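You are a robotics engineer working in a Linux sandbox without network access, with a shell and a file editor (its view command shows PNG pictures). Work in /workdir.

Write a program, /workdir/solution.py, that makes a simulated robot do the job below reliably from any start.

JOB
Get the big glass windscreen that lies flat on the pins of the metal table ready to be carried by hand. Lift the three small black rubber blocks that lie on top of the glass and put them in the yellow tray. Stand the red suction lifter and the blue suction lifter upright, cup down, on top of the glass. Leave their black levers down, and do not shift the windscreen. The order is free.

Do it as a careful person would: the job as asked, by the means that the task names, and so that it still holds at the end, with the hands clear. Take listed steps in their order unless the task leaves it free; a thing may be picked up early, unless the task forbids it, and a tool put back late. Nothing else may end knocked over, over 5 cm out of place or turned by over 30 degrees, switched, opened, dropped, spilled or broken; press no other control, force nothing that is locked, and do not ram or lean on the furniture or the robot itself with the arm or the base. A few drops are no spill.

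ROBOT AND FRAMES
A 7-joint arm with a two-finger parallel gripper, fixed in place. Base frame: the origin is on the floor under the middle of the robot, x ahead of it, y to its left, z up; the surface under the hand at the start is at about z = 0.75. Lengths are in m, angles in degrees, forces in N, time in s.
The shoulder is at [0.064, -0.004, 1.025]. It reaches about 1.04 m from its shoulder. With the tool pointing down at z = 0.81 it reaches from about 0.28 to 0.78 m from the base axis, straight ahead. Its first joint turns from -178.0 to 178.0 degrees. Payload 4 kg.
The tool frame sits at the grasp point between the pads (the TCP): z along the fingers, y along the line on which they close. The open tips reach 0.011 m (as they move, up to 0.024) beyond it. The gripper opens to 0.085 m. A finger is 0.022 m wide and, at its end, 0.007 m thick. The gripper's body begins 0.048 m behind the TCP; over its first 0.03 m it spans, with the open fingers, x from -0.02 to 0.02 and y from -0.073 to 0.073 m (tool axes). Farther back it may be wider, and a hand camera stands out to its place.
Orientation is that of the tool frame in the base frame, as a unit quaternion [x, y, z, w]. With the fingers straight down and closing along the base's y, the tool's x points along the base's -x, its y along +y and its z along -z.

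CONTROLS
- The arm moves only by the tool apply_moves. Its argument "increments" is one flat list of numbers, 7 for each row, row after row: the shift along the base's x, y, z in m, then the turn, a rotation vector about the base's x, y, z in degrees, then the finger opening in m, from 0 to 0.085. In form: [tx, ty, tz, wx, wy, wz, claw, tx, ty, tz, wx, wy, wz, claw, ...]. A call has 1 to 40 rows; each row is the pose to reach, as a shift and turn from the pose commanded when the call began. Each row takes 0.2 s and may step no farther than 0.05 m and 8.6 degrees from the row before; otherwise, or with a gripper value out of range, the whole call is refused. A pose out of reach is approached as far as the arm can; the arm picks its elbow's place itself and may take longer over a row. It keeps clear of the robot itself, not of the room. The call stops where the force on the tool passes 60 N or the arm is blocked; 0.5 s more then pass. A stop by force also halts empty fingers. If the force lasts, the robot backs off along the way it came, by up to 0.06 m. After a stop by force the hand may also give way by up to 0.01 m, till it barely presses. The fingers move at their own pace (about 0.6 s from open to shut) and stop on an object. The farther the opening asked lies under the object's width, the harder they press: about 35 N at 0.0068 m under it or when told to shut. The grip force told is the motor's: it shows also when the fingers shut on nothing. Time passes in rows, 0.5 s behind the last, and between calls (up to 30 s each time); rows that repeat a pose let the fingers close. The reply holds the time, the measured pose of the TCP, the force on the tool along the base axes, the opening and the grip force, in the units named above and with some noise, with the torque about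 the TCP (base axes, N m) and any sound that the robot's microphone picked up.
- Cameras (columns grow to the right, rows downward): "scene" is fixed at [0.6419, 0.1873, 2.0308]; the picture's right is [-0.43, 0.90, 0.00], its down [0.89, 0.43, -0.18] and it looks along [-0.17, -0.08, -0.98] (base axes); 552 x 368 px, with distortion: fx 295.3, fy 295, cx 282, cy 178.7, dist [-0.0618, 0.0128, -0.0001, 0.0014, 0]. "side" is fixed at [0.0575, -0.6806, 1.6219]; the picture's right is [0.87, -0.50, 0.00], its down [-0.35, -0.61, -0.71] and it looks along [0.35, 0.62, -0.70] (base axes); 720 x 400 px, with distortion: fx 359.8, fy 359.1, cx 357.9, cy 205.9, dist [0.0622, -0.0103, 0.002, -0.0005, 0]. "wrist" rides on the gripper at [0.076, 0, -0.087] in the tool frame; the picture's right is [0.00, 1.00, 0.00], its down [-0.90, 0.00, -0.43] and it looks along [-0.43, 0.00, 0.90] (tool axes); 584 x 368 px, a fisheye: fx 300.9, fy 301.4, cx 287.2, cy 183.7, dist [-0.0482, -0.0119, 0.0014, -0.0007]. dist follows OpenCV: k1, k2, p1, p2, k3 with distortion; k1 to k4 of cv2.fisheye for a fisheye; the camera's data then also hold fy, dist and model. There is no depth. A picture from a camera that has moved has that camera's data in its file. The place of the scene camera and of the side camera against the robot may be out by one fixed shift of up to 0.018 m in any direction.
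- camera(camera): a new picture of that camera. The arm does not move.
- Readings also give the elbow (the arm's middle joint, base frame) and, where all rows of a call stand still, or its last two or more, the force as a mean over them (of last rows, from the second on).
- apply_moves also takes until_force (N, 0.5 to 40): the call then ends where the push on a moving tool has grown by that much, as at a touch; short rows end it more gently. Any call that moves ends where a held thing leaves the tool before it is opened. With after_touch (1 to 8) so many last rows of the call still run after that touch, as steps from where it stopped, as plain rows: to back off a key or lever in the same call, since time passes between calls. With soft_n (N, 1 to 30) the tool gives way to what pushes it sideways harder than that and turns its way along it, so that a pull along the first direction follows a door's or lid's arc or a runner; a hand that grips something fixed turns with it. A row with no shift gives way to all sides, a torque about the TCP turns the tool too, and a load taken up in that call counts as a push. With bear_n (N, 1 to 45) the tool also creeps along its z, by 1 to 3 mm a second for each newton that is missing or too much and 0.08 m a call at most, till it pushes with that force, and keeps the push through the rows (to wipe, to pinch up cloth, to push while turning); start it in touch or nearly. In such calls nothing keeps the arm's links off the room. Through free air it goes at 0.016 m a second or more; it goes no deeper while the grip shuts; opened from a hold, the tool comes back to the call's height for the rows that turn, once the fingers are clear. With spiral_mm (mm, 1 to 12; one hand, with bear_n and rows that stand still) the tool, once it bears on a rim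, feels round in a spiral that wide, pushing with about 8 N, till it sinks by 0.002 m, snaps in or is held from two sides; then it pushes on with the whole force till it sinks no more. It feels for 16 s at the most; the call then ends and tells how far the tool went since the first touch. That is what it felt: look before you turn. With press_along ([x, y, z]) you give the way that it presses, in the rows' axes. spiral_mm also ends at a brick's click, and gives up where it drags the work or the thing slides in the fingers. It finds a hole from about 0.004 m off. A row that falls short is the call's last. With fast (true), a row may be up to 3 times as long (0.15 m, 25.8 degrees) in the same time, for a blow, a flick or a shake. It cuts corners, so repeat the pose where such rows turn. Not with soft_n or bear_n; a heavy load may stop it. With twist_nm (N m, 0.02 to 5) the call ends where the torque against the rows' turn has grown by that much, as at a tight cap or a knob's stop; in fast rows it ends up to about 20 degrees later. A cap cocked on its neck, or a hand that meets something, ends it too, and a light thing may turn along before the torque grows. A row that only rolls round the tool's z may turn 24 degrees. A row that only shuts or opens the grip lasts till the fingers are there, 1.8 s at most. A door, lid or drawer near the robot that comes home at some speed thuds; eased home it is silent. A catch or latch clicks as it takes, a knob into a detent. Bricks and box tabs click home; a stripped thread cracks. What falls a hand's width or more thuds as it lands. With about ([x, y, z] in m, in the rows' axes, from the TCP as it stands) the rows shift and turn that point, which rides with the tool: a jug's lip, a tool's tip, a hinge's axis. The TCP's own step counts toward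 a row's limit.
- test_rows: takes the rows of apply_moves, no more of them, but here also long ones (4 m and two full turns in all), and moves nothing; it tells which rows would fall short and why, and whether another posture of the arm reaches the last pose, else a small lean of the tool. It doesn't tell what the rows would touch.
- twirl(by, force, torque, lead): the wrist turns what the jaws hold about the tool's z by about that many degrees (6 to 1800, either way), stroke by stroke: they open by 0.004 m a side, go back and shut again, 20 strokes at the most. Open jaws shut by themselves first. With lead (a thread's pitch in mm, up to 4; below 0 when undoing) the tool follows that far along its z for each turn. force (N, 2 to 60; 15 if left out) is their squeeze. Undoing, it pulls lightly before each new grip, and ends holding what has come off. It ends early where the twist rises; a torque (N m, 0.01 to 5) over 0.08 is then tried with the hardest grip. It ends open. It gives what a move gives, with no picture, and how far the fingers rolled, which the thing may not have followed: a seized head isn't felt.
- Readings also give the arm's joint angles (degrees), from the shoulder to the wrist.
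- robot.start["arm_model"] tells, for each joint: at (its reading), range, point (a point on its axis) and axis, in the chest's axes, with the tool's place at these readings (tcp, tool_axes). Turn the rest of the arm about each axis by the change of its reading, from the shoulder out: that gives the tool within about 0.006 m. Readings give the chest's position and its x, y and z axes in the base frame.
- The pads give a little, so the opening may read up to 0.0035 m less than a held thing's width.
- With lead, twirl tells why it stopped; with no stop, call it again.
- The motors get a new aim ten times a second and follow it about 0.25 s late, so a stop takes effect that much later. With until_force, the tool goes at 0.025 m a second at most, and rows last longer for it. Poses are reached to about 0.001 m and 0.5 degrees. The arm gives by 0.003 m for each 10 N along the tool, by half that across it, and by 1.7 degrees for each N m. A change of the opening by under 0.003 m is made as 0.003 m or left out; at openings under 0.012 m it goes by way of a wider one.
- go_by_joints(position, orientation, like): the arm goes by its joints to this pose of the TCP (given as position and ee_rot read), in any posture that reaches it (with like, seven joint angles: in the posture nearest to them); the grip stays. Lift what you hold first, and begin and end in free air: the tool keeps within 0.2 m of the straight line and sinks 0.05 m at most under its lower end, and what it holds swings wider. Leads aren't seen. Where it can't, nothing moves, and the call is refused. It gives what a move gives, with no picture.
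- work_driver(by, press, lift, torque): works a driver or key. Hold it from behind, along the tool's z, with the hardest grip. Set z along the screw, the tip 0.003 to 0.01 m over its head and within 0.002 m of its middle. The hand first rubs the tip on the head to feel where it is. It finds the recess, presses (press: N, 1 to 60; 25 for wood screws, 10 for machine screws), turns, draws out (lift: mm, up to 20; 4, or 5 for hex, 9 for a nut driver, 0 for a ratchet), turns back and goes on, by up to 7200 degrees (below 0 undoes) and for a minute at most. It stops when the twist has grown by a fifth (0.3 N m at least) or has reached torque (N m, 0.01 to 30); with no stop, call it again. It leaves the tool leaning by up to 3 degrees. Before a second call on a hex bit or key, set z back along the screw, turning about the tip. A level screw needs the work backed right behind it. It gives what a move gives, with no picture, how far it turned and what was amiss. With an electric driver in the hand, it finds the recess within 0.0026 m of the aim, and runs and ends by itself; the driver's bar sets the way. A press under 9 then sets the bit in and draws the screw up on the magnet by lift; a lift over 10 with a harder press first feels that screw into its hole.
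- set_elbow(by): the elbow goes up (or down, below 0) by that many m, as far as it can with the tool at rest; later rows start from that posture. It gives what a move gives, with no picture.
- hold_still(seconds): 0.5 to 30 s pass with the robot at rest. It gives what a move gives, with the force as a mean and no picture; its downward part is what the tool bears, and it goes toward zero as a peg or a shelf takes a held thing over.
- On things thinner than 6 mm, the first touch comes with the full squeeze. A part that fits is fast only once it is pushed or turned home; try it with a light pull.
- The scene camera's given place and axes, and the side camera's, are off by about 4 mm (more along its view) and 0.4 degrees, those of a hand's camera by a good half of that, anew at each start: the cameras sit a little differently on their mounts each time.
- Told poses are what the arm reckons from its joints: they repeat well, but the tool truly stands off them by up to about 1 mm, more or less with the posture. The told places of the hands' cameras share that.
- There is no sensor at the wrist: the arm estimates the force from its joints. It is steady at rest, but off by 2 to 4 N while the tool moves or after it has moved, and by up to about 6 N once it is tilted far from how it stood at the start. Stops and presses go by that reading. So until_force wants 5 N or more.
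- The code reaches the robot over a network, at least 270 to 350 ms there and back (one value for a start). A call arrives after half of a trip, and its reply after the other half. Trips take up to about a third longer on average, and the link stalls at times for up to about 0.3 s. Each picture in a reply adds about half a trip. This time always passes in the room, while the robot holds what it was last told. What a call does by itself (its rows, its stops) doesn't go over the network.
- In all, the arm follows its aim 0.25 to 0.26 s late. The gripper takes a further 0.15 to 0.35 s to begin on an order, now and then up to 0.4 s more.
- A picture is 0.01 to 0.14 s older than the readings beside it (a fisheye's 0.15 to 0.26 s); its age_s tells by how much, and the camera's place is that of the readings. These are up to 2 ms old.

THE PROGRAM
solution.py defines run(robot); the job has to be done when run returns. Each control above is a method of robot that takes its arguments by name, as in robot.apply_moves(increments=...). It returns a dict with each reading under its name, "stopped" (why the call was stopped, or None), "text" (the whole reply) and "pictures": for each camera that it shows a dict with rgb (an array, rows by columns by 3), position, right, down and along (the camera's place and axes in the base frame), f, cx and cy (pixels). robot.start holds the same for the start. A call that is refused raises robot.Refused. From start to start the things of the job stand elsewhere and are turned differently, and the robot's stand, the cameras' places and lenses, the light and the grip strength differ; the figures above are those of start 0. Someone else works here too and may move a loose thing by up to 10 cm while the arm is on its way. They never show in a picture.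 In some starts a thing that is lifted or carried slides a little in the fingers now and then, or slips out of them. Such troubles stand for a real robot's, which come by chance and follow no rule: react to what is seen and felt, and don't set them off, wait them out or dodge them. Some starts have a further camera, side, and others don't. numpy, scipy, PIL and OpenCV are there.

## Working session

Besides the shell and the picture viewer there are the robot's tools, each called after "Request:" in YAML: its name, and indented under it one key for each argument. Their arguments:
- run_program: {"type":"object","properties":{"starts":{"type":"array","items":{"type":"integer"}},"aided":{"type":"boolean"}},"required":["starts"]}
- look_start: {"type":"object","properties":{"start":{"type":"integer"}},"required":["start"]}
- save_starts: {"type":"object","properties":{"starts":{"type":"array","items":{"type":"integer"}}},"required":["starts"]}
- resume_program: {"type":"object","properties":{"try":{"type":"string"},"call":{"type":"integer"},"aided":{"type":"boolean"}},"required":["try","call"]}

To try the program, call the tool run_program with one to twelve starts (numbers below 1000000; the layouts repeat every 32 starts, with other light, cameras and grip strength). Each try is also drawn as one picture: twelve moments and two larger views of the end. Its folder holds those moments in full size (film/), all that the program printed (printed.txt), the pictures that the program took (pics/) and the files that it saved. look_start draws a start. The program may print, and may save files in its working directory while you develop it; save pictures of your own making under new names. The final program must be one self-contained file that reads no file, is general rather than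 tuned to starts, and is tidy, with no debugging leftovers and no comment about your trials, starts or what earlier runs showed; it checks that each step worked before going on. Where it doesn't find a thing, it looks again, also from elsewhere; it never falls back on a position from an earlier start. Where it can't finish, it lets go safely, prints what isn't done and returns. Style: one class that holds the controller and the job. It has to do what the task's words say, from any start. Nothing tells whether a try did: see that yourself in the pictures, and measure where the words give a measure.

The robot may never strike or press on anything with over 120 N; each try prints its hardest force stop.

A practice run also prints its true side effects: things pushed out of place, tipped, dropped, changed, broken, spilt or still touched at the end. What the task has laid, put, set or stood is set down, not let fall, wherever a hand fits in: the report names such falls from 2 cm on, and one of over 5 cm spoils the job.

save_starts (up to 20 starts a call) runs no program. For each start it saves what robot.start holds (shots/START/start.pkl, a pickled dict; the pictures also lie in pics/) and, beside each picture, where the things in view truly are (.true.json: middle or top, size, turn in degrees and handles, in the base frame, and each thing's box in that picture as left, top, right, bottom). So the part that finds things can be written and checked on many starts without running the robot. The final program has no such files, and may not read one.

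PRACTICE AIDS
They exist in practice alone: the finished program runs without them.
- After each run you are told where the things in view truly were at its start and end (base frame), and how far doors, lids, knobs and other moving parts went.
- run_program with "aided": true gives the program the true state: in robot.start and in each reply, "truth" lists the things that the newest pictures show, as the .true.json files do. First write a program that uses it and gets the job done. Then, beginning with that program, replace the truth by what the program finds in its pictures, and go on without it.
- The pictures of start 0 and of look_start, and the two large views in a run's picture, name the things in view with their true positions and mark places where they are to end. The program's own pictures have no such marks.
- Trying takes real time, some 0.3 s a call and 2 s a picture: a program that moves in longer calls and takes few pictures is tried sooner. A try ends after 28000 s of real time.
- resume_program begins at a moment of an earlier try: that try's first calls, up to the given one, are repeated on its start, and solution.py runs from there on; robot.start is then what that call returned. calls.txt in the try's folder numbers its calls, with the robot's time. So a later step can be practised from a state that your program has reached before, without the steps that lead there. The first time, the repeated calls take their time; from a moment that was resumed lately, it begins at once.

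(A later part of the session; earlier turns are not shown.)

Request:
run_program:
  starts: [25,26,27,28,29,30,31,32,33,34,35,36]

```text
start 25: the program ran to its end; ended at 260 s after 104 calls; force stops 0; side effects: none; picture: runs/010_start25/film.png
truly, at the start (base frame, m): spacer block middle [0.63, 0.02, 0.982], turned 180.0 degrees; kit tray top [0.296, 0.122, 0.754], turned -153.0 degrees; spacer block middle [0.65, 0.12, 0.982], turned 180.0 degrees; spacer block middle [0.61, -0.1, 0.979], turned 180.0 degrees; suction lifter middle [0.401, 0.467, 0.798], turned -137.0 degrees; black-edged windscreen middle [0.977, 0.056, 0.937], turned 180.0 degrees; suction lifter middle [0.373, -0.215, 0.798], turned -35.0 degrees; far stop roller middle [0.494, -0.21, 0.901], turned to 0.0 degrees (shut 0.0, open 360.0); blue lifter lever middle [0.357, -0.237, 0.787], turned to -0.0 degrees (shut 0.0, open 52.0)
truly, at the end (base frame, m): spacer block middle [0.322, 0.134, 0.76], turned -18.0 degrees; kit tray top [0.296, 0.122, 0.754], turned -153.0 degrees; spacer block middle [0.27, 0.108, 0.76], turned 58.0 degrees; spacer block middle [0.328, 0.178, 0.76], turned -3.0 degrees; suction lifter middle [0.777, 0.236, 1.021], turned -136.0 degrees; black-edged windscreen middle [0.977, 0.056, 0.937], turned 180.0 degrees; suction lifter middle [0.78, -0.129, 1.021], turned -119.0 degrees; blue lifter lever middle [0.757, -0.115, 1.01], turned to -0.0 degrees (shut 0.0, open 52.0); far stop roller middle [0.494, -0.21, 0.901], turned to 0.0 degrees (shut 0.0, open 360.0); near stop roller middle [0.494, 0.16, 0.901], turned to 0.0 degrees (shut 0.0, open 360.0)
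truly, parts that move: far stop roller turns from 0 (shut) to 360 (open) degrees: 0 at the start, 0 to 0 on the way, 0 at the end; blue lifter lever turns from 0 (shut) to 52 (open) degrees: -0 at the start, -0 to -0 on the way, -0 at the end; near stop roller turns from 0 (shut) to 360 (open) degrees: 0 at the start, 0 to 0 on the way, 0 at the end; red lifter lever turns from 0 (shut) to 52 (open) degrees: -0 at the start, -0 to -0 on the way, -0 at the end
Done: the blocks lie in the tray and both lifters stand on the glass.

start 26: the program ran to its end; ended at 250 s after 102 calls; force stops 0; side effects: none; picture: runs/010_start26/film.png
truly, at the start (base frame, m): spacer block middle [0.68, 0.07, 0.982], turned -180.0 degrees; kit tray top [0.325, 0.025, 0.754], turned -107.0 degrees; spacer block middle [0.7, 0.17, 0.982], turned 180.0 degrees; spacer block middle [0.66, -0.05, 0.979], turned -180.0 degrees; suction lifter middle [0.44, 0.335, 0.798], turned 141.0 degrees; black-edged windscreen middle [1.027, 0.106, 0.937], turned -180.0 degrees; suction lifter middle [0.414, -0.258, 0.798], turned -100.0 degrees; near stop roller middle [0.544, 0.21, 0.901], turned to 0.0 degrees (shut 0.0, open 360.0); red lifter lever middle [0.457, 0.356, 0.787], turned to -0.0 degrees (shut 0.0, open 52.0)
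truly, at the end (base frame, m): spacer block middle [0.318, 0.002, 0.76], turned 58.0 degrees; kit tray top [0.325, 0.025, 0.754], turned -107.0 degrees; spacer block middle [0.335, 0.056, 0.76], turned 58.0 degrees; spacer block middle [0.345, -0.037, 0.76], turned 28.0 degrees; suction lifter middle [0.785, 0.25, 1.023], turned -165.0 degrees; black-edged windscreen middle [1.027, 0.106, 0.937], turned -180.0 degrees; suction lifter middle [0.806, -0.075, 1.021], turned -165.0 degrees; far stop roller middle [0.544, -0.16, 0.901], turned to 0.0 degrees (shut 0.0, open 360.0); blue lifter lever middle [0.799, -0.049, 1.01], turned to -0.0 degrees (shut 0.0, open 52.0); near stop roller middle [0.544, 0.21, 0.901], turned to 0.0 degrees (shut 0.0, open 360.0)
truly, parts that move: near stop roller turns from 0 (shut) to 360 (open) degrees: 0 at the start, 0 to 0 on the way, 0 at the end; red lifter lever turns from 0 (shut) to 52 (open) degrees: -0 at the start, -0 to -0 on the way, -0 at the end; far stop roller turns from 0 (shut) to 360 (open) degrees: 0 at the start, 0 to 0 on the way, 0 at the end; blue lifter lever turns from 0 (shut) to 52 (open) degrees: -0 at the start, -0 to -0 on the way, -0 at the end
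Done: the blocks lie in the tray and both lifters stand on the glass.

start 27: the program ran to its end; ended at 304 s after 116 calls; force stops 0; side effects: none; picture: runs/010_start27/film.png
truly, at the start (base frame, m): spacer block middle [0.63, -0.13, 0.982], turned 180.0 degrees; kit tray top [0.282, -0.283, 0.754], turned 140.0 degrees; spacer block middle [0.65, -0.03, 0.982], turned 180.0 degrees; spacer block middle [0.61, -0.25, 0.979], turned 180.0 degrees; suction lifter middle [0.401, -0.061, 0.798], turned 23.0 degrees; black-edged windscreen middle [0.977, -0.094, 0.937], turned 180.0 degrees; suction lifter middle [0.334, -0.729, 0.798], turned -176.0 degrees; near stop roller middle [0.494, 0.01, 0.901], turned to 0.0 degrees (shut 0.0, open 360.0); red lifter lever middle [0.412, -0.086, 0.787], turned to -0.0 degrees (shut 0.0, open 52.0)
truly, at the end (base frame, m): spacer block middle [0.305, -0.3, 0.76], turned 5.0 degrees; kit tray top [0.282, -0.283, 0.754], turned 140.0 degrees; spacer block middle [0.262, -0.264, 0.76], turned -10.0 degrees; spacer block middle [0.218, -0.273, 0.76], turned 5.0 degrees; suction lifter middle [0.762, 0.086, 1.021], turned -60.0 degrees; black-edged windscreen middle [0.977, -0.094, 0.937], turned 180.0 degrees; suction lifter middle [0.76, -0.279, 1.021], turned -179.0 degrees; near stop roller middle [0.494, 0.01, 0.901], turned to 0.0 degrees (shut 0.0, open 360.0); blue lifter lever middle [0.76, -0.251, 1.01], turned to -0.0 degrees (shut 0.0, open 52.0); far stop roller middle [0.494, -0.36, 0.901], turned to 0.0 degrees (shut 0.0, open 360.0); red lifter lever middle [0.738, 0.072, 1.01], turned to -0.0 degrees (shut 0.0, open 52.0)
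truly, parts that move: near stop roller turns from 0 (shut) to 360 (open) degrees: 0 at the start, 0 to 0 on the way, 0 at the end; red lifter lever turns from 0 (shut) to 52 (open) degrees: -0 at the start, -0 to -0 on the way, -0 at the end; far stop roller turns from 0 (shut) to 360 (open) degrees: 0 at the start, 0 to 0 on the way, 0 at the end; blue lifter lever turns from 0 (shut) to 52 (open) degrees: -0 at the start, -0 to -0 on the way, -0 at the end
Done: the blocks lie in the tray and both lifters stand on the glass.

start 28: the program ran to its end; ended at 290 s after 115 calls; force stops 0; side effects: none; picture: runs/010_start28/film.png
truly, at the start (base frame, m): spacer block middle [0.63, 0.07, 0.982], turned 180.0 degrees; kit tray top [0.303, -0.172, 0.754], turned -15.0 degrees; spacer block middle [0.65, 0.17, 0.982], turned 180.0 degrees; spacer block middle [0.61, -0.05, 0.979], turned 180.0 degrees; suction lifter middle [0.281, 0.306, 0.798], turned -92.0 degrees; black-edged windscreen middle [0.977, 0.106, 0.937], turned 180.0 degrees; suction lifter middle [0.384, -0.638, 0.798], turned -112.0 degrees; far stop roller middle [0.494, -0.16, 0.901], turned to 0.0 degrees (shut 0.0, open 360.0); kit tray middle [0.303, -0.172, 0.767], turned -15.0 degrees
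truly, at the end (base frame, m): spacer block middle [0.329, -0.182, 0.76], turned -75.0 degrees; kit tray top [0.303, -0.172, 0.754], turned -15.0 degrees; spacer block middle [0.277, -0.167, 0.76], turned 14.0 degrees; spacer block middle [0.366, -0.155, 0.76], turned 30.0 degrees; suction lifter middle [0.76, 0.284, 1.021], turned 0.0 degrees; black-edged windscreen middle [0.977, 0.106, 0.937], turned 180.0 degrees; suction lifter middle [0.779, -0.08, 1.021], turned -30.0 degrees; far stop roller middle [0.494, -0.16, 0.901], turned to 0.0 degrees (shut 0.0, open 360.0); blue lifter lever middle [0.765, -0.102, 1.008], turned to -0.0 degrees (shut 0.0, open 52.0); near stop roller middle [0.494, 0.21, 0.901], turned to 0.0 degrees (shut 0.0, open 360.0); red lifter lever middle [0.76, 0.257, 1.01], turned to -0.0 degrees (shut 0.0, open 52.0)
truly, parts that move: far stop roller turns from 0 (shut) to 360 (open) degrees: 0 at the start, 0 to 0 on the way, 0 at the end; near stop roller turns from 0 (shut) to 360 (open) degrees: 0 at the start, 0 to 0 on the way, 0 at the end; blue lifter lever turns from 0 (shut) to 52 (open) degrees: -0 at the start, -0 to -0 on the way, -0 at the end; red lifter lever turns from 0 (shut) to 52 (open) degrees: -0 at the start, -0 to -0 on the way, -0 at the end
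Done: the blocks lie in the tray and both lifters stand on the glass.

start 29: the program ran to its end; ended at 285 s after 119 calls; force stops 0; side effects: none; picture: runs/010_start29/film.png
truly, at the start (base frame, m): spacer block middle [0.63, 0.02, 0.982], turned 180.0 degrees; kit tray top [0.341, -0.315, 0.754], turned -63.0 degrees; spacer block middle [0.65, 0.12, 0.982], turned 180.0 degrees; spacer block middle [0.61, -0.1, 0.979], turned 180.0 degrees; suction lifter middle [0.297, -0.011, 0.798], turned 86.0 degrees; black-edged windscreen middle [0.977, 0.056, 0.937], turned 180.0 degrees; suction lifter middle [0.361, -0.554, 0.798], turned -26.0 degrees; far stop roller middle [0.494, -0.21, 0.901], turned to 0.0 degrees (shut 0.0, open 360.0)
truly, at the end (base frame, m): spacer block middle [0.342, -0.315, 0.76], turned 73.0 degrees; kit tray top [0.341, -0.315, 0.754], turned -63.0 degrees; spacer block middle [0.368, -0.365, 0.76], turned 102.0 degrees; spacer block middle [0.316, -0.266, 0.76], turned -77.0 degrees; suction lifter middle [0.775, 0.238, 1.021], turned -15.0 degrees; black-edged windscreen middle [0.977, 0.056, 0.937], turned 180.0 degrees; suction lifter middle [0.775, -0.126, 1.021], turned -15.0 degrees; far stop roller middle [0.494, -0.21, 0.901], turned to 0.0 degrees (shut 0.0, open 360.0); blue lifter lever middle [0.768, -0.152, 1.008], turned to -0.0 degrees (shut 0.0, open 52.0); near stop roller middle [0.494, 0.16, 0.901], turned to 0.0 degrees (shut 0.0, open 360.0); red lifter lever middle [0.768, 0.212, 1.01], turned to -0.0 degrees (shut 0.0, open 52.0)
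truly, parts that move: far stop roller turns from 0 (shut) to 360 (open) degrees: 0 at the start, 0 to 0 on the way, 0 at the end; near stop roller turns from 0 (shut) to 360 (open) degrees: 0 at the start, 0 to 0 on the way, 0 at the end; blue lifter lever turns from 0 (shut) to 52 (open) degrees: -0 at the start, -0 to -0 on the way, -0 at the end; red lifter lever turns from 0 (shut) to 52 (open) degrees: -0 at the start, -0 to -0 on the way, -0 at the end
Setback: the red lifter slipped out of the fingers.
Done: the blocks lie in the tray and both lifters stand on the glass.

start 30: the program ran to its end; ended at 255 s after 102 calls; force stops 0; side effects: none; picture: runs/010_start30/film.png
truly, at the start (base frame, m): spacer block middle [0.68, 0.12, 0.982], turned 180.0 degrees; kit tray top [0.367, 0.183, 0.754], turned 17.0 degrees; spacer block middle [0.7, 0.22, 0.982], turned 180.0 degrees; spacer block middle [0.66, -0.001, 0.979], turned 180.0 degrees; suction lifter middle [0.314, 0.686, 0.798], turned -15.0 degrees; black-edged windscreen middle [1.028, 0.156, 0.937], turned 180.0 degrees; suction lifter middle [0.311, -0.068, 0.798], turned -10.0 degrees; far stop roller middle [0.544, -0.11, 0.901], turned to 0.0 degrees (shut 0.0, open 360.0); near stop roller middle [0.544, 0.26, 0.901], turned to 0.0 degrees (shut 0.0, open 360.0); blue lifter lever middle [0.306, -0.095, 0.787], turned to -0.0 degrees (shut 0.0, open 52.0); kit tray middle [0.367, 0.183, 0.767], turned 17.0 degrees
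truly, at the end (base frame, m): spacer block middle [0.34, 0.176, 0.76], turned 77.0 degrees; kit tray top [0.367, 0.183, 0.754], turned 17.0 degrees; spacer block middle [0.393, 0.19, 0.76], turned -28.0 degrees; spacer block middle [0.306, 0.201, 0.76], turned -27.0 degrees; suction lifter middle [0.77, 0.297, 1.023], turned -1.0 degrees; black-edged windscreen middle [1.028, 0.156, 0.937], turned 180.0 degrees; suction lifter middle [0.826, -0.027, 1.021], turned -150.0 degrees; far stop roller middle [0.544, -0.11, 0.901], turned to 0.0 degrees (shut 0.0, open 360.0); blue lifter lever middle [0.813, -0.003, 1.01], turned to -0.0 degrees (shut 0.0, open 52.0); near stop roller middle [0.544, 0.26, 0.901], turned to 0.0 degrees (shut 0.0, open 360.0); red lifter lever middle [0.769, 0.27, 1.012], turned to -0.0 degrees (shut 0.0, open 52.0)
truly, parts that move: far stop roller turns from 0 (shut) to 360 (open) degrees: 0 at the start, 0 to 0 on the way, 0 at the end; near stop roller turns from 0 (shut) to 360 (open) degrees: 0 at the start, 0 to 0 on the way, 0 at the end; blue lifter lever turns from 0 (shut) to 52 (open) degrees: -0 at the start, -0 to -0 on the way, -0 at the end; red lifter lever turns from 0 (shut) to 52 (open) degrees: -0 at the start, -0 to -0 on the way, -0 at the end
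Done: the blocks lie in the tray and both lifters stand on the glass.

start 31: the program ran to its end; ended at 324 s after 123 calls; force stops 0; side effects: none; picture: runs/010_start31/film.png
truly, at the start (base frame, m): spacer block middle [0.63, 0.02, 0.982], turned 180.0 degrees; kit tray top [0.298, -0.306, 0.754], turned 92.0 degrees; spacer block middle [0.65, 0.12, 0.982], turned 180.0 degrees; spacer block middle [0.61, -0.1, 0.979], turned 180.0 degrees; suction lifter middle [0.319, 0.218, 0.798], turned 145.0 degrees; black-edged windscreen middle [0.977, 0.056, 0.937], turned 180.0 degrees; suction lifter middle [0.25, -0.563, 0.798], turned -142.0 degrees; far stop roller middle [0.494, -0.21, 0.901], turned to 0.0 degrees (shut 0.0, open 360.0); kit tray middle [0.298, -0.306, 0.767], turned 92.0 degrees
truly, at the end (base frame, m): spacer block middle [0.301, -0.334, 0.76], turned 3.0 degrees; kit tray top [0.298, -0.306, 0.754], turned 92.0 degrees; spacer block middle [0.297, -0.28, 0.76], turned -87.0 degrees; spacer block middle [0.266, -0.363, 0.76], turned 48.0 degrees; suction lifter middle [0.779, 0.238, 1.021], turned 46.0 degrees; black-edged windscreen middle [0.977, 0.056, 0.937], turned 180.0 degrees; suction lifter middle [0.779, -0.126, 1.021], turned 165.0 degrees; far stop roller middle [0.494, -0.21, 0.901], turned to 0.0 degrees (shut 0.0, open 360.0); blue lifter lever middle [0.786, -0.1, 1.01], turned to -0.0 degrees (shut 0.0, open 52.0); near stop roller middle [0.494, 0.16, 0.901], turned to 0.0 degrees (shut 0.0, open 360.0)
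truly, parts that move: far stop roller turns from 0 (shut) to 360 (open) degrees: 0 at the start, 0 to 0 on the way, 0 at the end; near stop roller turns from 0 (shut) to 360 (open) degrees: 0 at the start, 0 to 0 on the way, 0 at the end; red lifter lever turns from 0 (shut) to 52 (open) degrees: -0 at the start, -0 to -0 on the way, -0 at the end; blue lifter lever turns from 0 (shut) to 52 (open) degrees: -0 at the start, -0 to -0 on the way, -0 at the end
Setback: the red lifter isn't where it was.
Done: the blocks lie in the tray and both lifters stand on the glass.

start 32: the program ran to its end; ended at 356 s after 146 calls; force stops 0; side effects: none; picture: runs/010_start32/film.png
truly, at the start (base frame, m): spacer block middle [0.63, 0.02, 0.982], turned -180.0 degrees; kit tray top [0.289, -0.128, 0.754], turned 16.0 degrees; spacer block middle [0.65, 0.12, 0.982], turned 180.0 degrees; spacer block middle [0.61, -0.1, 0.979], turned -180.0 degrees; suction lifter middle [0.429, 0.42, 0.798], turned -69.0 degrees; black-edged windscreen middle [0.977, 0.056, 0.937], turned -180.0 degrees; suction lifter middle [0.321, -0.39, 0.798], turned 0.0 degrees; far stop roller middle [0.494, -0.21, 0.901], turned to 0.0 degrees (shut 0.0, open 360.0)
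truly, at the end (base frame, m): spacer block middle [0.316, -0.125, 0.76], turned -74.0 degrees; kit tray top [0.289, -0.128, 0.754], turned 16.0 degrees; spacer block middle [0.26, -0.141, 0.76], turned 16.0 degrees; spacer block middle [0.279, -0.099, 0.76], turned -59.0 degrees; suction lifter middle [0.782, 0.235, 1.021], turned -164.0 degrees; black-edged windscreen middle [0.977, 0.056, 0.937], turned -180.0 degrees; suction lifter middle [0.755, -0.128, 1.021], turned -75.0 degrees; blue lifter lever middle [0.729, -0.135, 1.009], turned to -0.0 degrees (shut 0.0, open 52.0); far stop roller middle [0.494, -0.21, 0.901], turned to 0.0 degrees (shut 0.0, open 360.0); near stop roller middle [0.494, 0.16, 0.901], turned to 0.0 degrees (shut 0.0, open 360.0)
truly, parts that move: far stop roller turns from 0 (shut) to 360 (open) degrees: 0 at the start, 0 to 0 on the way, 0 at the end; near stop roller turns from 0 (shut) to 360 (open) degrees: 0 at the start, 0 to 0 on the way, 0 at the end; red lifter lever turns from 0 (shut) to 52 (open) degrees: -0 at the start, -0 to -0 on the way, -0 at the end; blue lifter lever turns from 0 (shut) to 52 (open) degrees: -0 at the start, -0 to -0 on the way, -0 at the end; glass feeler slides from 0 (shut) to 25 (open) mm: 10.8 at the start, 10.8 to 10.8 on the way, 10.8 at the end
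Setback: the red lifter slipped out of the fingers.
Setback: the red lifter slipped out of the fingers.
Setback: the blue lifter slipped out of the fingers.
Done: the blocks lie in the tray and both lifters stand on the glass.

start 33: the program ran to its end; ended at 279 s after 113 calls; force stops 0; side effects: none; picture: runs/010_start33/film.png
truly, at the start (base frame, m): spacer block middle [0.68, 0.07, 0.982], turned -180.0 degrees; kit tray top [0.344, -0.163, 0.754], turned -79.0 degrees; spacer block middle [0.7, 0.17, 0.982], turned 180.0 degrees; spacer block middle [0.66, -0.05, 0.979], turned -180.0 degrees; suction lifter middle [0.307, 0.288, 0.798], turned 160.0 degrees; black-edged windscreen middle [1.027, 0.106, 0.937], turned -180.0 degrees; suction lifter middle [0.425, -0.415, 0.798], turned 161.0 degrees; far stop roller middle [0.544, -0.16, 0.901], turned to 0.0 degrees (shut 0.0, open 360.0); near stop roller middle [0.544, 0.21, 0.901], turned to 0.0 degrees (shut 0.0, open 360.0); kit tray middle [0.344, -0.163, 0.767], turned -79.0 degrees
truly, at the end (base frame, m): spacer block middle [0.35, -0.191, 0.76], turned -79.0 degrees; kit tray top [0.344, -0.163, 0.754], turned -79.0 degrees; spacer block middle [0.34, -0.136, 0.76], turned -79.0 degrees; spacer block middle [0.319, -0.223, 0.76], turned 55.0 degrees; suction lifter middle [0.786, 0.248, 1.023], turned 15.0 degrees; black-edged windscreen middle [1.027, 0.106, 0.937], turned -180.0 degrees; suction lifter middle [0.825, -0.075, 1.021], turned 120.0 degrees; far stop roller middle [0.544, -0.16, 0.901], turned to 0.0 degrees (shut 0.0, open 360.0); blue lifter lever middle [0.849, -0.061, 1.01], turned to -0.0 degrees (shut 0.0, open 52.0); near stop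 roller middle [0.544, 0.21, 0.901], turned to 0.0 degrees (shut 0.0, open 360.0)
truly, parts that move: far stop roller turns from 0 (shut) to 360 (open) degrees: 0 at the start, 0 to 0 on the way, 0 at the end; near stop roller turns from 0 (shut) to 360 (open) degrees: 0 at the start, 0 to 0 on the way, 0 at the end; blue lifter lever turns from 0 (shut) to 52 (open) degrees: -0 at the start, -0 to -0 on the way, -0 at the end; red lifter lever turns from 0 (shut) to 52 (open) degrees: -0 at the start, -0 to -0 on the way, -0 at the end
Setback: the blue lifter isn't where it was.
Done: the blocks lie in the tray and both lifters stand on the glass.

start 34: the program ran to its end; ended at 245 s after 102 calls; force stops 0; side effects: none; picture: runs/010_start34/film.png
truly, at the start (base frame, m): spacer block middle [0.68, 0.07, 0.982], turned 180.0 degrees; kit tray top [0.335, 0.07, 0.754], turned 26.0 degrees; spacer block middle [0.7, 0.17, 0.982], turned 180.0 degrees; spacer block middle [0.66, -0.051, 0.979], turned 180.0 degrees; suction lifter middle [0.334, 0.503, 0.798], turned -104.0 degrees; black-edged windscreen middle [1.027, 0.106, 0.937], turned 180.0 degrees; suction lifter middle [0.327, -0.354, 0.798], turned -50.0 degrees; near stop roller middle [0.544, 0.21, 0.901], turned to 0.0 degrees (shut 0.0, open 360.0)
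truly, at the end (base frame, m): spacer block middle [0.313, 0.058, 0.76], turned 56.0 degrees; kit tray top [0.335, 0.07, 0.754], turned 26.0 degrees; spacer block middle [0.357, 0.084, 0.76], turned -33.0 degrees; spacer block middle [0.4, 0.065, 0.76], turned -18.0 degrees; suction lifter middle [0.784, 0.251, 1.022], turned 166.0 degrees; black-edged windscreen middle [1.027, 0.106, 0.937], turned 180.0 degrees; suction lifter middle [0.825, -0.072, 1.021], turned -44.0 degrees; far stop roller middle [0.544, -0.16, 0.901], turned to 0.0 degrees (shut 0.0, open 360.0); blue lifter lever middle [0.806, -0.091, 1.009], turned to -0.0 degrees (shut 0.0, open 52.0); near stop roller middle [0.544, 0.21, 0.901], turned to 0.0 degrees (shut 0.0, open 360.0); red lifter lever middle [0.791, 0.277, 1.01], turned to -0.0 degrees (shut 0.0, open 52.0)
truly, parts that move: near stop roller turns from 0 (shut) to 360 (open) degrees: 0 at the start, 0 to 0 on the way, 0 at the end; far stop roller turns from 0 (shut) to 360 (open) degrees: 0 at the start, 0 to 0 on the way, 0 at the end; red lifter lever turns from 0 (shut) to 52 (open) degrees: -0 at the start, -0 to -0 on the way, -0 at the end; blue lifter lever turns from 0 (shut) to 52 (open) degrees: -0 at the start, -0 to -0 on the way, -0 at the end
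Done: the blocks lie in the tray and both lifters stand on the glass.

start 35: the program ran to its end; ended at 247 s after 104 calls; force stops 0; side effects: none; picture: runs/010_start35/film.png
truly, at the start (base frame, m): spacer block middle [0.68, 0.12, 0.982], turned 180.0 degrees; kit tray top [0.375, -0.014, 0.754], turned 65.0 degrees; spacer block middle [0.7, 0.22, 0.982], turned 180.0 degrees; spacer block middle [0.66, -0.001, 0.979], turned 180.0 degrees; suction lifter middle [0.441, 0.332, 0.798], turned -1.0 degrees; black-edged windscreen middle [1.028, 0.156, 0.937], turned 180.0 degrees; suction lifter middle [0.32, -0.442, 0.798], turned -109.0 degrees; far stop roller middle [0.544, -0.11, 0.901], turned to 0.0 degrees (shut 0.0, open 360.0); near stop roller middle [0.544, 0.26, 0.901], turned to 0.0 degrees (shut 0.0, open 360.0)
truly, at the end (base frame, m): spacer block middle [0.403, 0.042, 0.76], turned 65.0 degrees; kit tray top [0.375, -0.014, 0.754], turned 65.0 degrees; spacer block middle [0.368, -0.039, 0.76], turned -85.0 degrees; spacer block middle [0.36, 0.027, 0.76], turned -24.0 degrees; suction lifter middle [0.767, 0.299, 1.023], turned 30.0 degrees; black-edged windscreen middle [1.028, 0.156, 0.937], turned 180.0 degrees; suction lifter middle [0.788, -0.025, 1.021], turned 180.0 degrees; far stop roller middle [0.544, -0.11, 0.901], turned to 0.0 degrees (shut 0.0, open 360.0); blue lifter lever middle [0.788, 0.002, 1.01], turned to -0.0 degrees (shut 0.0, open 52.0); near stop roller middle [0.544, 0.26, 0.901], turned to 0.0 degrees (shut 0.0, open 360.0); red lifter lever middle [0.781, 0.275, 1.012], turned to -0.0 degrees (shut 0.0, open 52.0)
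truly, parts that move: far stop roller turns from 0 (shut) to 360 (open) degrees: 0 at the start, 0 to 0 on the way, 0 at the end; near stop roller turns from 0 (shut) to 360 (open) degrees: 0 at the start, 0 to 0 on the way, 0 at the end; red lifter lever turns from 0 (shut) to 52 (open) degrees: -0 at the start, -0 to -0 on the way, -0 at the end; blue lifter lever turns from 0 (shut) to 52 (open) degrees: -0 at the start, -0 to -0 on the way, -0 at the end
Done: the blocks lie in the tray and both lifters stand on the glass.

start 36: the program ran to its end; ended at 273 s after 109 calls; force stops 0; side effects: none; picture: runs/010_start36/film.png
truly, at the start (base frame, m): spacer block middle [0.63, -0.13, 0.982], turned -180.0 degrees; kit tray top [0.272, -0.256, 0.754], turned -69.0 degrees; spacer block middle [0.65, -0.03, 0.982], turned 180.0 degrees; spacer block middle [0.61, -0.25, 0.979], turned -180.0 degrees; suction lifter middle [0.3, -0.023, 0.798], turned -133.0 degrees; black-edged windscreen middle [0.977, -0.094, 0.937], turned -180.0 degrees; suction lifter middle [0.27, -0.764, 0.798], turned 125.0 degrees; near stop roller middle [0.494, 0.01, 0.901], turned to 0.0 degrees (shut 0.0, open 360.0)
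truly, at the end (base frame, m): spacer block middle [0.278, -0.256, 0.76], turned -9.0 degrees; kit tray top [0.272, -0.256, 0.754], turned -69.0 degrees; spacer block middle [0.292, -0.305, 0.76], turned 111.0 degrees; spacer block middle [0.256, -0.206, 0.76], turned -84.0 degrees; suction lifter middle [0.783, 0.094, 1.021], turned 45.0 degrees; black-edged windscreen middle [0.977, -0.094, 0.937], turned -180.0 degrees; suction lifter middle [0.756, -0.272, 1.021], turned 165.0 degrees; near stop roller middle [0.494, 0.01, 0.901], turned to 0.0 degrees (shut 0.0, open 360.0); blue lifter lever middle [0.764, -0.246, 1.01], turned to -0.0 degrees (shut 0.0, open 52.0); far stop roller middle [0.494, -0.36, 0.901], turned to 0.0 degrees (shut 0.0, open 360.0); red lifter lever middle [0.802, 0.075, 1.01], turned to -0.0 degrees (shut 0.0, open 52.0)
truly, parts that move: near stop roller turns from 0 (shut) to 360 (open) degrees: 0 at the start, 0 to 0 on the way, 0 at the end; far stop roller turns from 0 (shut) to 360 (open) degrees: 0 at the start, 0 to 0 on the way, 0 at the end; red lifter lever turns from 0 (shut) to 52 (open) degrees: -0 at the start, -0 to -0 on the way, -0 at the end; blue lifter lever turns from 0 (shut) to 52 (open) degrees: -0 at the start, -0 to -0 on the way, -0 at the end
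Done: the blocks lie in the tray and both lifters stand on the glass.
```

```bash
cd /workdir && for k in 29 32; do grep -n -B4 -A7 "slipped out" runs/010_start$k/log.txt | grep -v "see tray" | cut -c1-300; echo; done
```

```text
136-[173]   at [0.296, -0.0084, 0.8338] F [1.53, 1.04, -1.7] o 0.0213 37.6 q [-45.1, 33.0, -25.5, 125.4, -9.1, 46.9, 110.5] apply_moves {} {}
137-[175]   at [0.2954, -0.0091, 0.8641] F [0.6, -2.1, -3.2] o 0.0213 37.7 q [-46.4, 28.5, -26.7, 124.0, -10.1, 52.8, 110.2] apply_moves {} {}
138-[175] choice red None [18.55, 0.76, 1.06, -36.56, 13.97, -25.92]
139-[177]   at [0.2964, -0.009, 0.9546] F [0.3, 1.5, -2.1] o 0.0 24.4 q [-49.6, 16.5, -28.7, 117.0, -13.1, 70.8, 109.4] apply_moves {} {'stopped': 'stopped in row 5: the held thing left the tool; the commanded pose is now the measured one', 'stopped in row 5': 'the held thing left the tool; the comm
140:Setback: the red lifter slipped out of the fingers.
141-[181]   at [0.5096, -0.0177, 1.1998] F [-1.7, 0.3, -3.9] o 0.0424 0.1 q [-26.8, 10.1, -31.2, 70.6, 6.6, 85.5, -5.3] apply_moves {} {}
142-[183]   at [0.5099, -0.0176, 1.2003] F [-0.4, 0.2, -1.4] o 0.0424 0.1 q [-4.2, 8.5, -2.3, 70.8, 0.5, 85.8, -0.3] go_by_joints {} {}
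143-[187]   at [0.2924, -0.0962, 0.9684] F [-1.5, 0.5, -1.1] o 0.0424 0.0 q [-30.1, 6.6, 13.1, 119.3, -17.9, 68.9, 140.0] apply_moves {} {}
145-[187]   see red True [([0.3017, 0.0169, 0.75], 81.4, 0.993, 1.0)]
146-[187] choice red [4.21, 0.24, 0.83, 73.48, 16.64, -24.96] [18.59, 0.76, 1.06, -51.56, 14.29, -26.5]
147-[191]   at [0.3214, -0.0329, 0.9293] F [-0.6, -0.5, 0.1] o 0.0524 0.1 q [-19.9, 19.9, 11.5, 115.4, -22.0, 71.7, 121.3] apply_moves {} {}

127-[176]   at [0.4344, 0.4199, 0.8347] F [-0.57, 0.03, -0.99] o 0.0215 35.0 q [54.1, 56.4, -18.1, 66.1, 41.4, 79.7, 27.6] apply_moves {} {}
128-[178]   at [0.4348, 0.4196, 0.8651] F [2.3, -2.7, -4.2] o 0.0212 34.6 q [53.4, 54.4, -20.0, 64.8, 41.8, 83.2, 28.9] apply_moves {} {}
129-[178] choice red None [18.29, 0.76, 1.06, 145.29, -6.28, 29.27]
130-[180]   at [0.4342, 0.4205, 1.0068] F [1.0, 2.0, -2.0] o 0.0 22.4 q [54.4, 47.0, -20.4, 52.1, 39.6, 99.3, 39.4] apply_moves {} {'stopped': 'stopped in row 6: the held thing left the tool; the commanded pose is now the measured one', 'stopped in row 6': 'the held thing left the tool; the commande
131:Setback: the red lifter slipped out of the fingers.
132-[184]   at [0.3596, 0.3356, 1.1998] F [1.7, 1.0, -3.3] o 0.0429 0.1 q [31.9, 9.4, -20.3, 70.4, 4.0, 85.9, -2.8] apply_moves {} {}
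133-[186]   at [0.359, 0.3367, 1.1996] F [-0.2, 1.1, -1.8] o 0.0429 0.0 q [45.0, 8.5, -3.8, 71.0, 0.5, 85.6, -0.2] go_by_joints {} {}
134-[188]   at [0.4393, 0.3325, 0.9695] F [0.0, -0.3, -0.4] o 0.0429 0.0 q [25.2, 24.3, -7.3, 94.3, -18.2, 53.3, 71.7] apply_moves {} {}
135-[188]   see red True [([0.4279, 0.4066, 0.75], -64.9, 0.99, 1.0)]
136-[188] choice red [47.96, 0.55, 0.83, 69.37, -8.87, -28.66] [18.29, 0.76, 1.06, 14.6, -11.24, -27.18]
137-[192]   at [0.438, 0.3534, 0.9292] F [0.1, 1.4, 0.5] o 0.0528 0.0 q [12.8, 31.0, -20.2, 98.5, -25.6, 44.6, 105.1] apply_moves {} {}
138-[192]   see red True [([0.4284, 0.4084, 0.75], -64.8, 0.985, 1.0)]
--
144-[203]   at [0.4287, 0.409, 0.865] F [0.6, -0.3, -3.6] o 0.02 34.7 q [19.7, 39.2, -20.1, 98.7, -27.3, 33.9, 104.7] apply_moves {} {}
145-[203] choice red None [18.24, 0.76, 1.06, 14.58, -11.22, -27.42]
146-[207]   at [0.5177, 0.3913, 1.112] F [0.6, 2.2, -5.1] o 0.0197 34.8 q [23.3, 25.3, -9.9, 69.7, -18.8, 65.4, 69.6] apply_moves {} {}
147-[208]   at [0.6014, 0.3605, 1.1107] F [0.1, -0.8, -0.4] o 0.0 26.6 q [25.1, 28.2, -2.8, 65.0, -14.8, 61.1, 53.2] apply_moves {} {'stopped': 'stopped in row 4: the held thing left the tool; the commanded pose is now the measured one', 'stopped in row 4': 'the held thing left the tool; the command
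148:Setback: the red lifter slipped out of the fingers.
149-[211]   at [0.434, 0.2488, 1.2008] F [0.3, -0.7, -1.5] o 0.0429 0.1 q [38.8, 7.9, 6.4, 71.5, -1.0, 85.4, 1.1] apply_moves {} {}
150-[212]   at [0.4344, 0.2495, 1.2003] F [-0.9, 0.6, -0.4] o 0.0429 0.0 q [34.1, 8.3, 0.6, 71.1, 0.0, 85.6, 0.3] go_by_joints {} {}
151-[215]   at [0.5158, 0.378, 1.183] F [2.3, -1.8, -0.8] o 0.0429 0.1 q [51.2, 33.9, 7.8, 37.5, 12.3, 97.7, -53.7] apply_moves {} {}
153-[215]   see red True [([0.6136, 0.3607, 0.75], -103.1, 0.534, 1.0), ([0.5739, 0.3743, 0.9636], -98.7, 0.984, 1.0)]
154-[215]   see blue False [([0.3249, -0.3958, 0.75], 79.2, 0.985, 0.64)]
155-[215] choice red [36.66, 0.64, 1.05, 42.29, 7.98, -23.96] [18.31, 0.76, 1.06, -4.88, 6.15, -28.08]
--
184-[264]   at [0.3219, -0.3954, 0.8352] F [1.66, 1.84, -0.05] o 0.0215 34.9 q [-74.2, 34.4, -3.0, 110.8, -42.6, 34.3, 107.5] apply_moves {} {}
185-[266]   at [0.3223, -0.3955, 0.8652] F [1.3, -0.6, -4.7] o 0.0215 34.6 q [-72.8, 30.8, -1.1, 109.4, -39.9, 38.6, 103.4] apply_moves {} {}
186-[266] choice blue None [-10.36, 0.73, 1.06, 9.64, 2.89, -25.41]
187-[270]   at [0.4094, -0.387, 1.1133] F [2.1, -0.7, 0.8] o 0.0 25.6 q [-58.9, 18.4, 3.1, 77.3, -24.2, 73.6, 66.2] apply_moves {} {'stopped': 'stopped in row 16: the held thing left the tool; the commanded pose is now the measured one', 'heard': 'thud, thud', 'stopped in row 16': 'the held thing le
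188:Setback: the blue lifter slipped out of the fingers.
189-[272]   at [0.3617, -0.3346, 1.1995] F [0.2, -0.7, -1.0] o 0.0423 0.1 q [-41.0, 8.3, 8.9, 71.2, -1.8, 85.7, 1.4] apply_moves {} {}
190-[274]   at [0.3616, -0.3345, 1.2] F [0.1, -1.2, -2.0] o 0.0423 0.1 q [-46.0, 8.4, 2.7, 71.0, -0.6, 85.8, 0.6] go_by_joints {} {}
191-[277]   at [0.3616, -0.3968, 0.9809] F [0.9, -1.0, -0.7] o 0.0423 0.0 q [-63.7, 26.6, -7.4, 85.4, -6.9, 64.8, 72.1] apply_moves {} {}
193-[277]   see blue True [([0.4128, -0.4088, 0.75], -37.2, 0.967, 1.0)]
194-[277] choice blue [-49.15, 0.54, 0.83, -168.94, -19.39, 4.88] [-10.65, 0.71, 1.06, 99.32, -19.35, 2.15]
195-[285]   at [0.3746, -0.4164, 1.0593] F [-0.3, 0.1, -1.8] o 0.0525 0.1 q [-39.5, 38.1, 23.2, 52.2, -6.7, 100.2, -57.2] apply_moves {} {}
```

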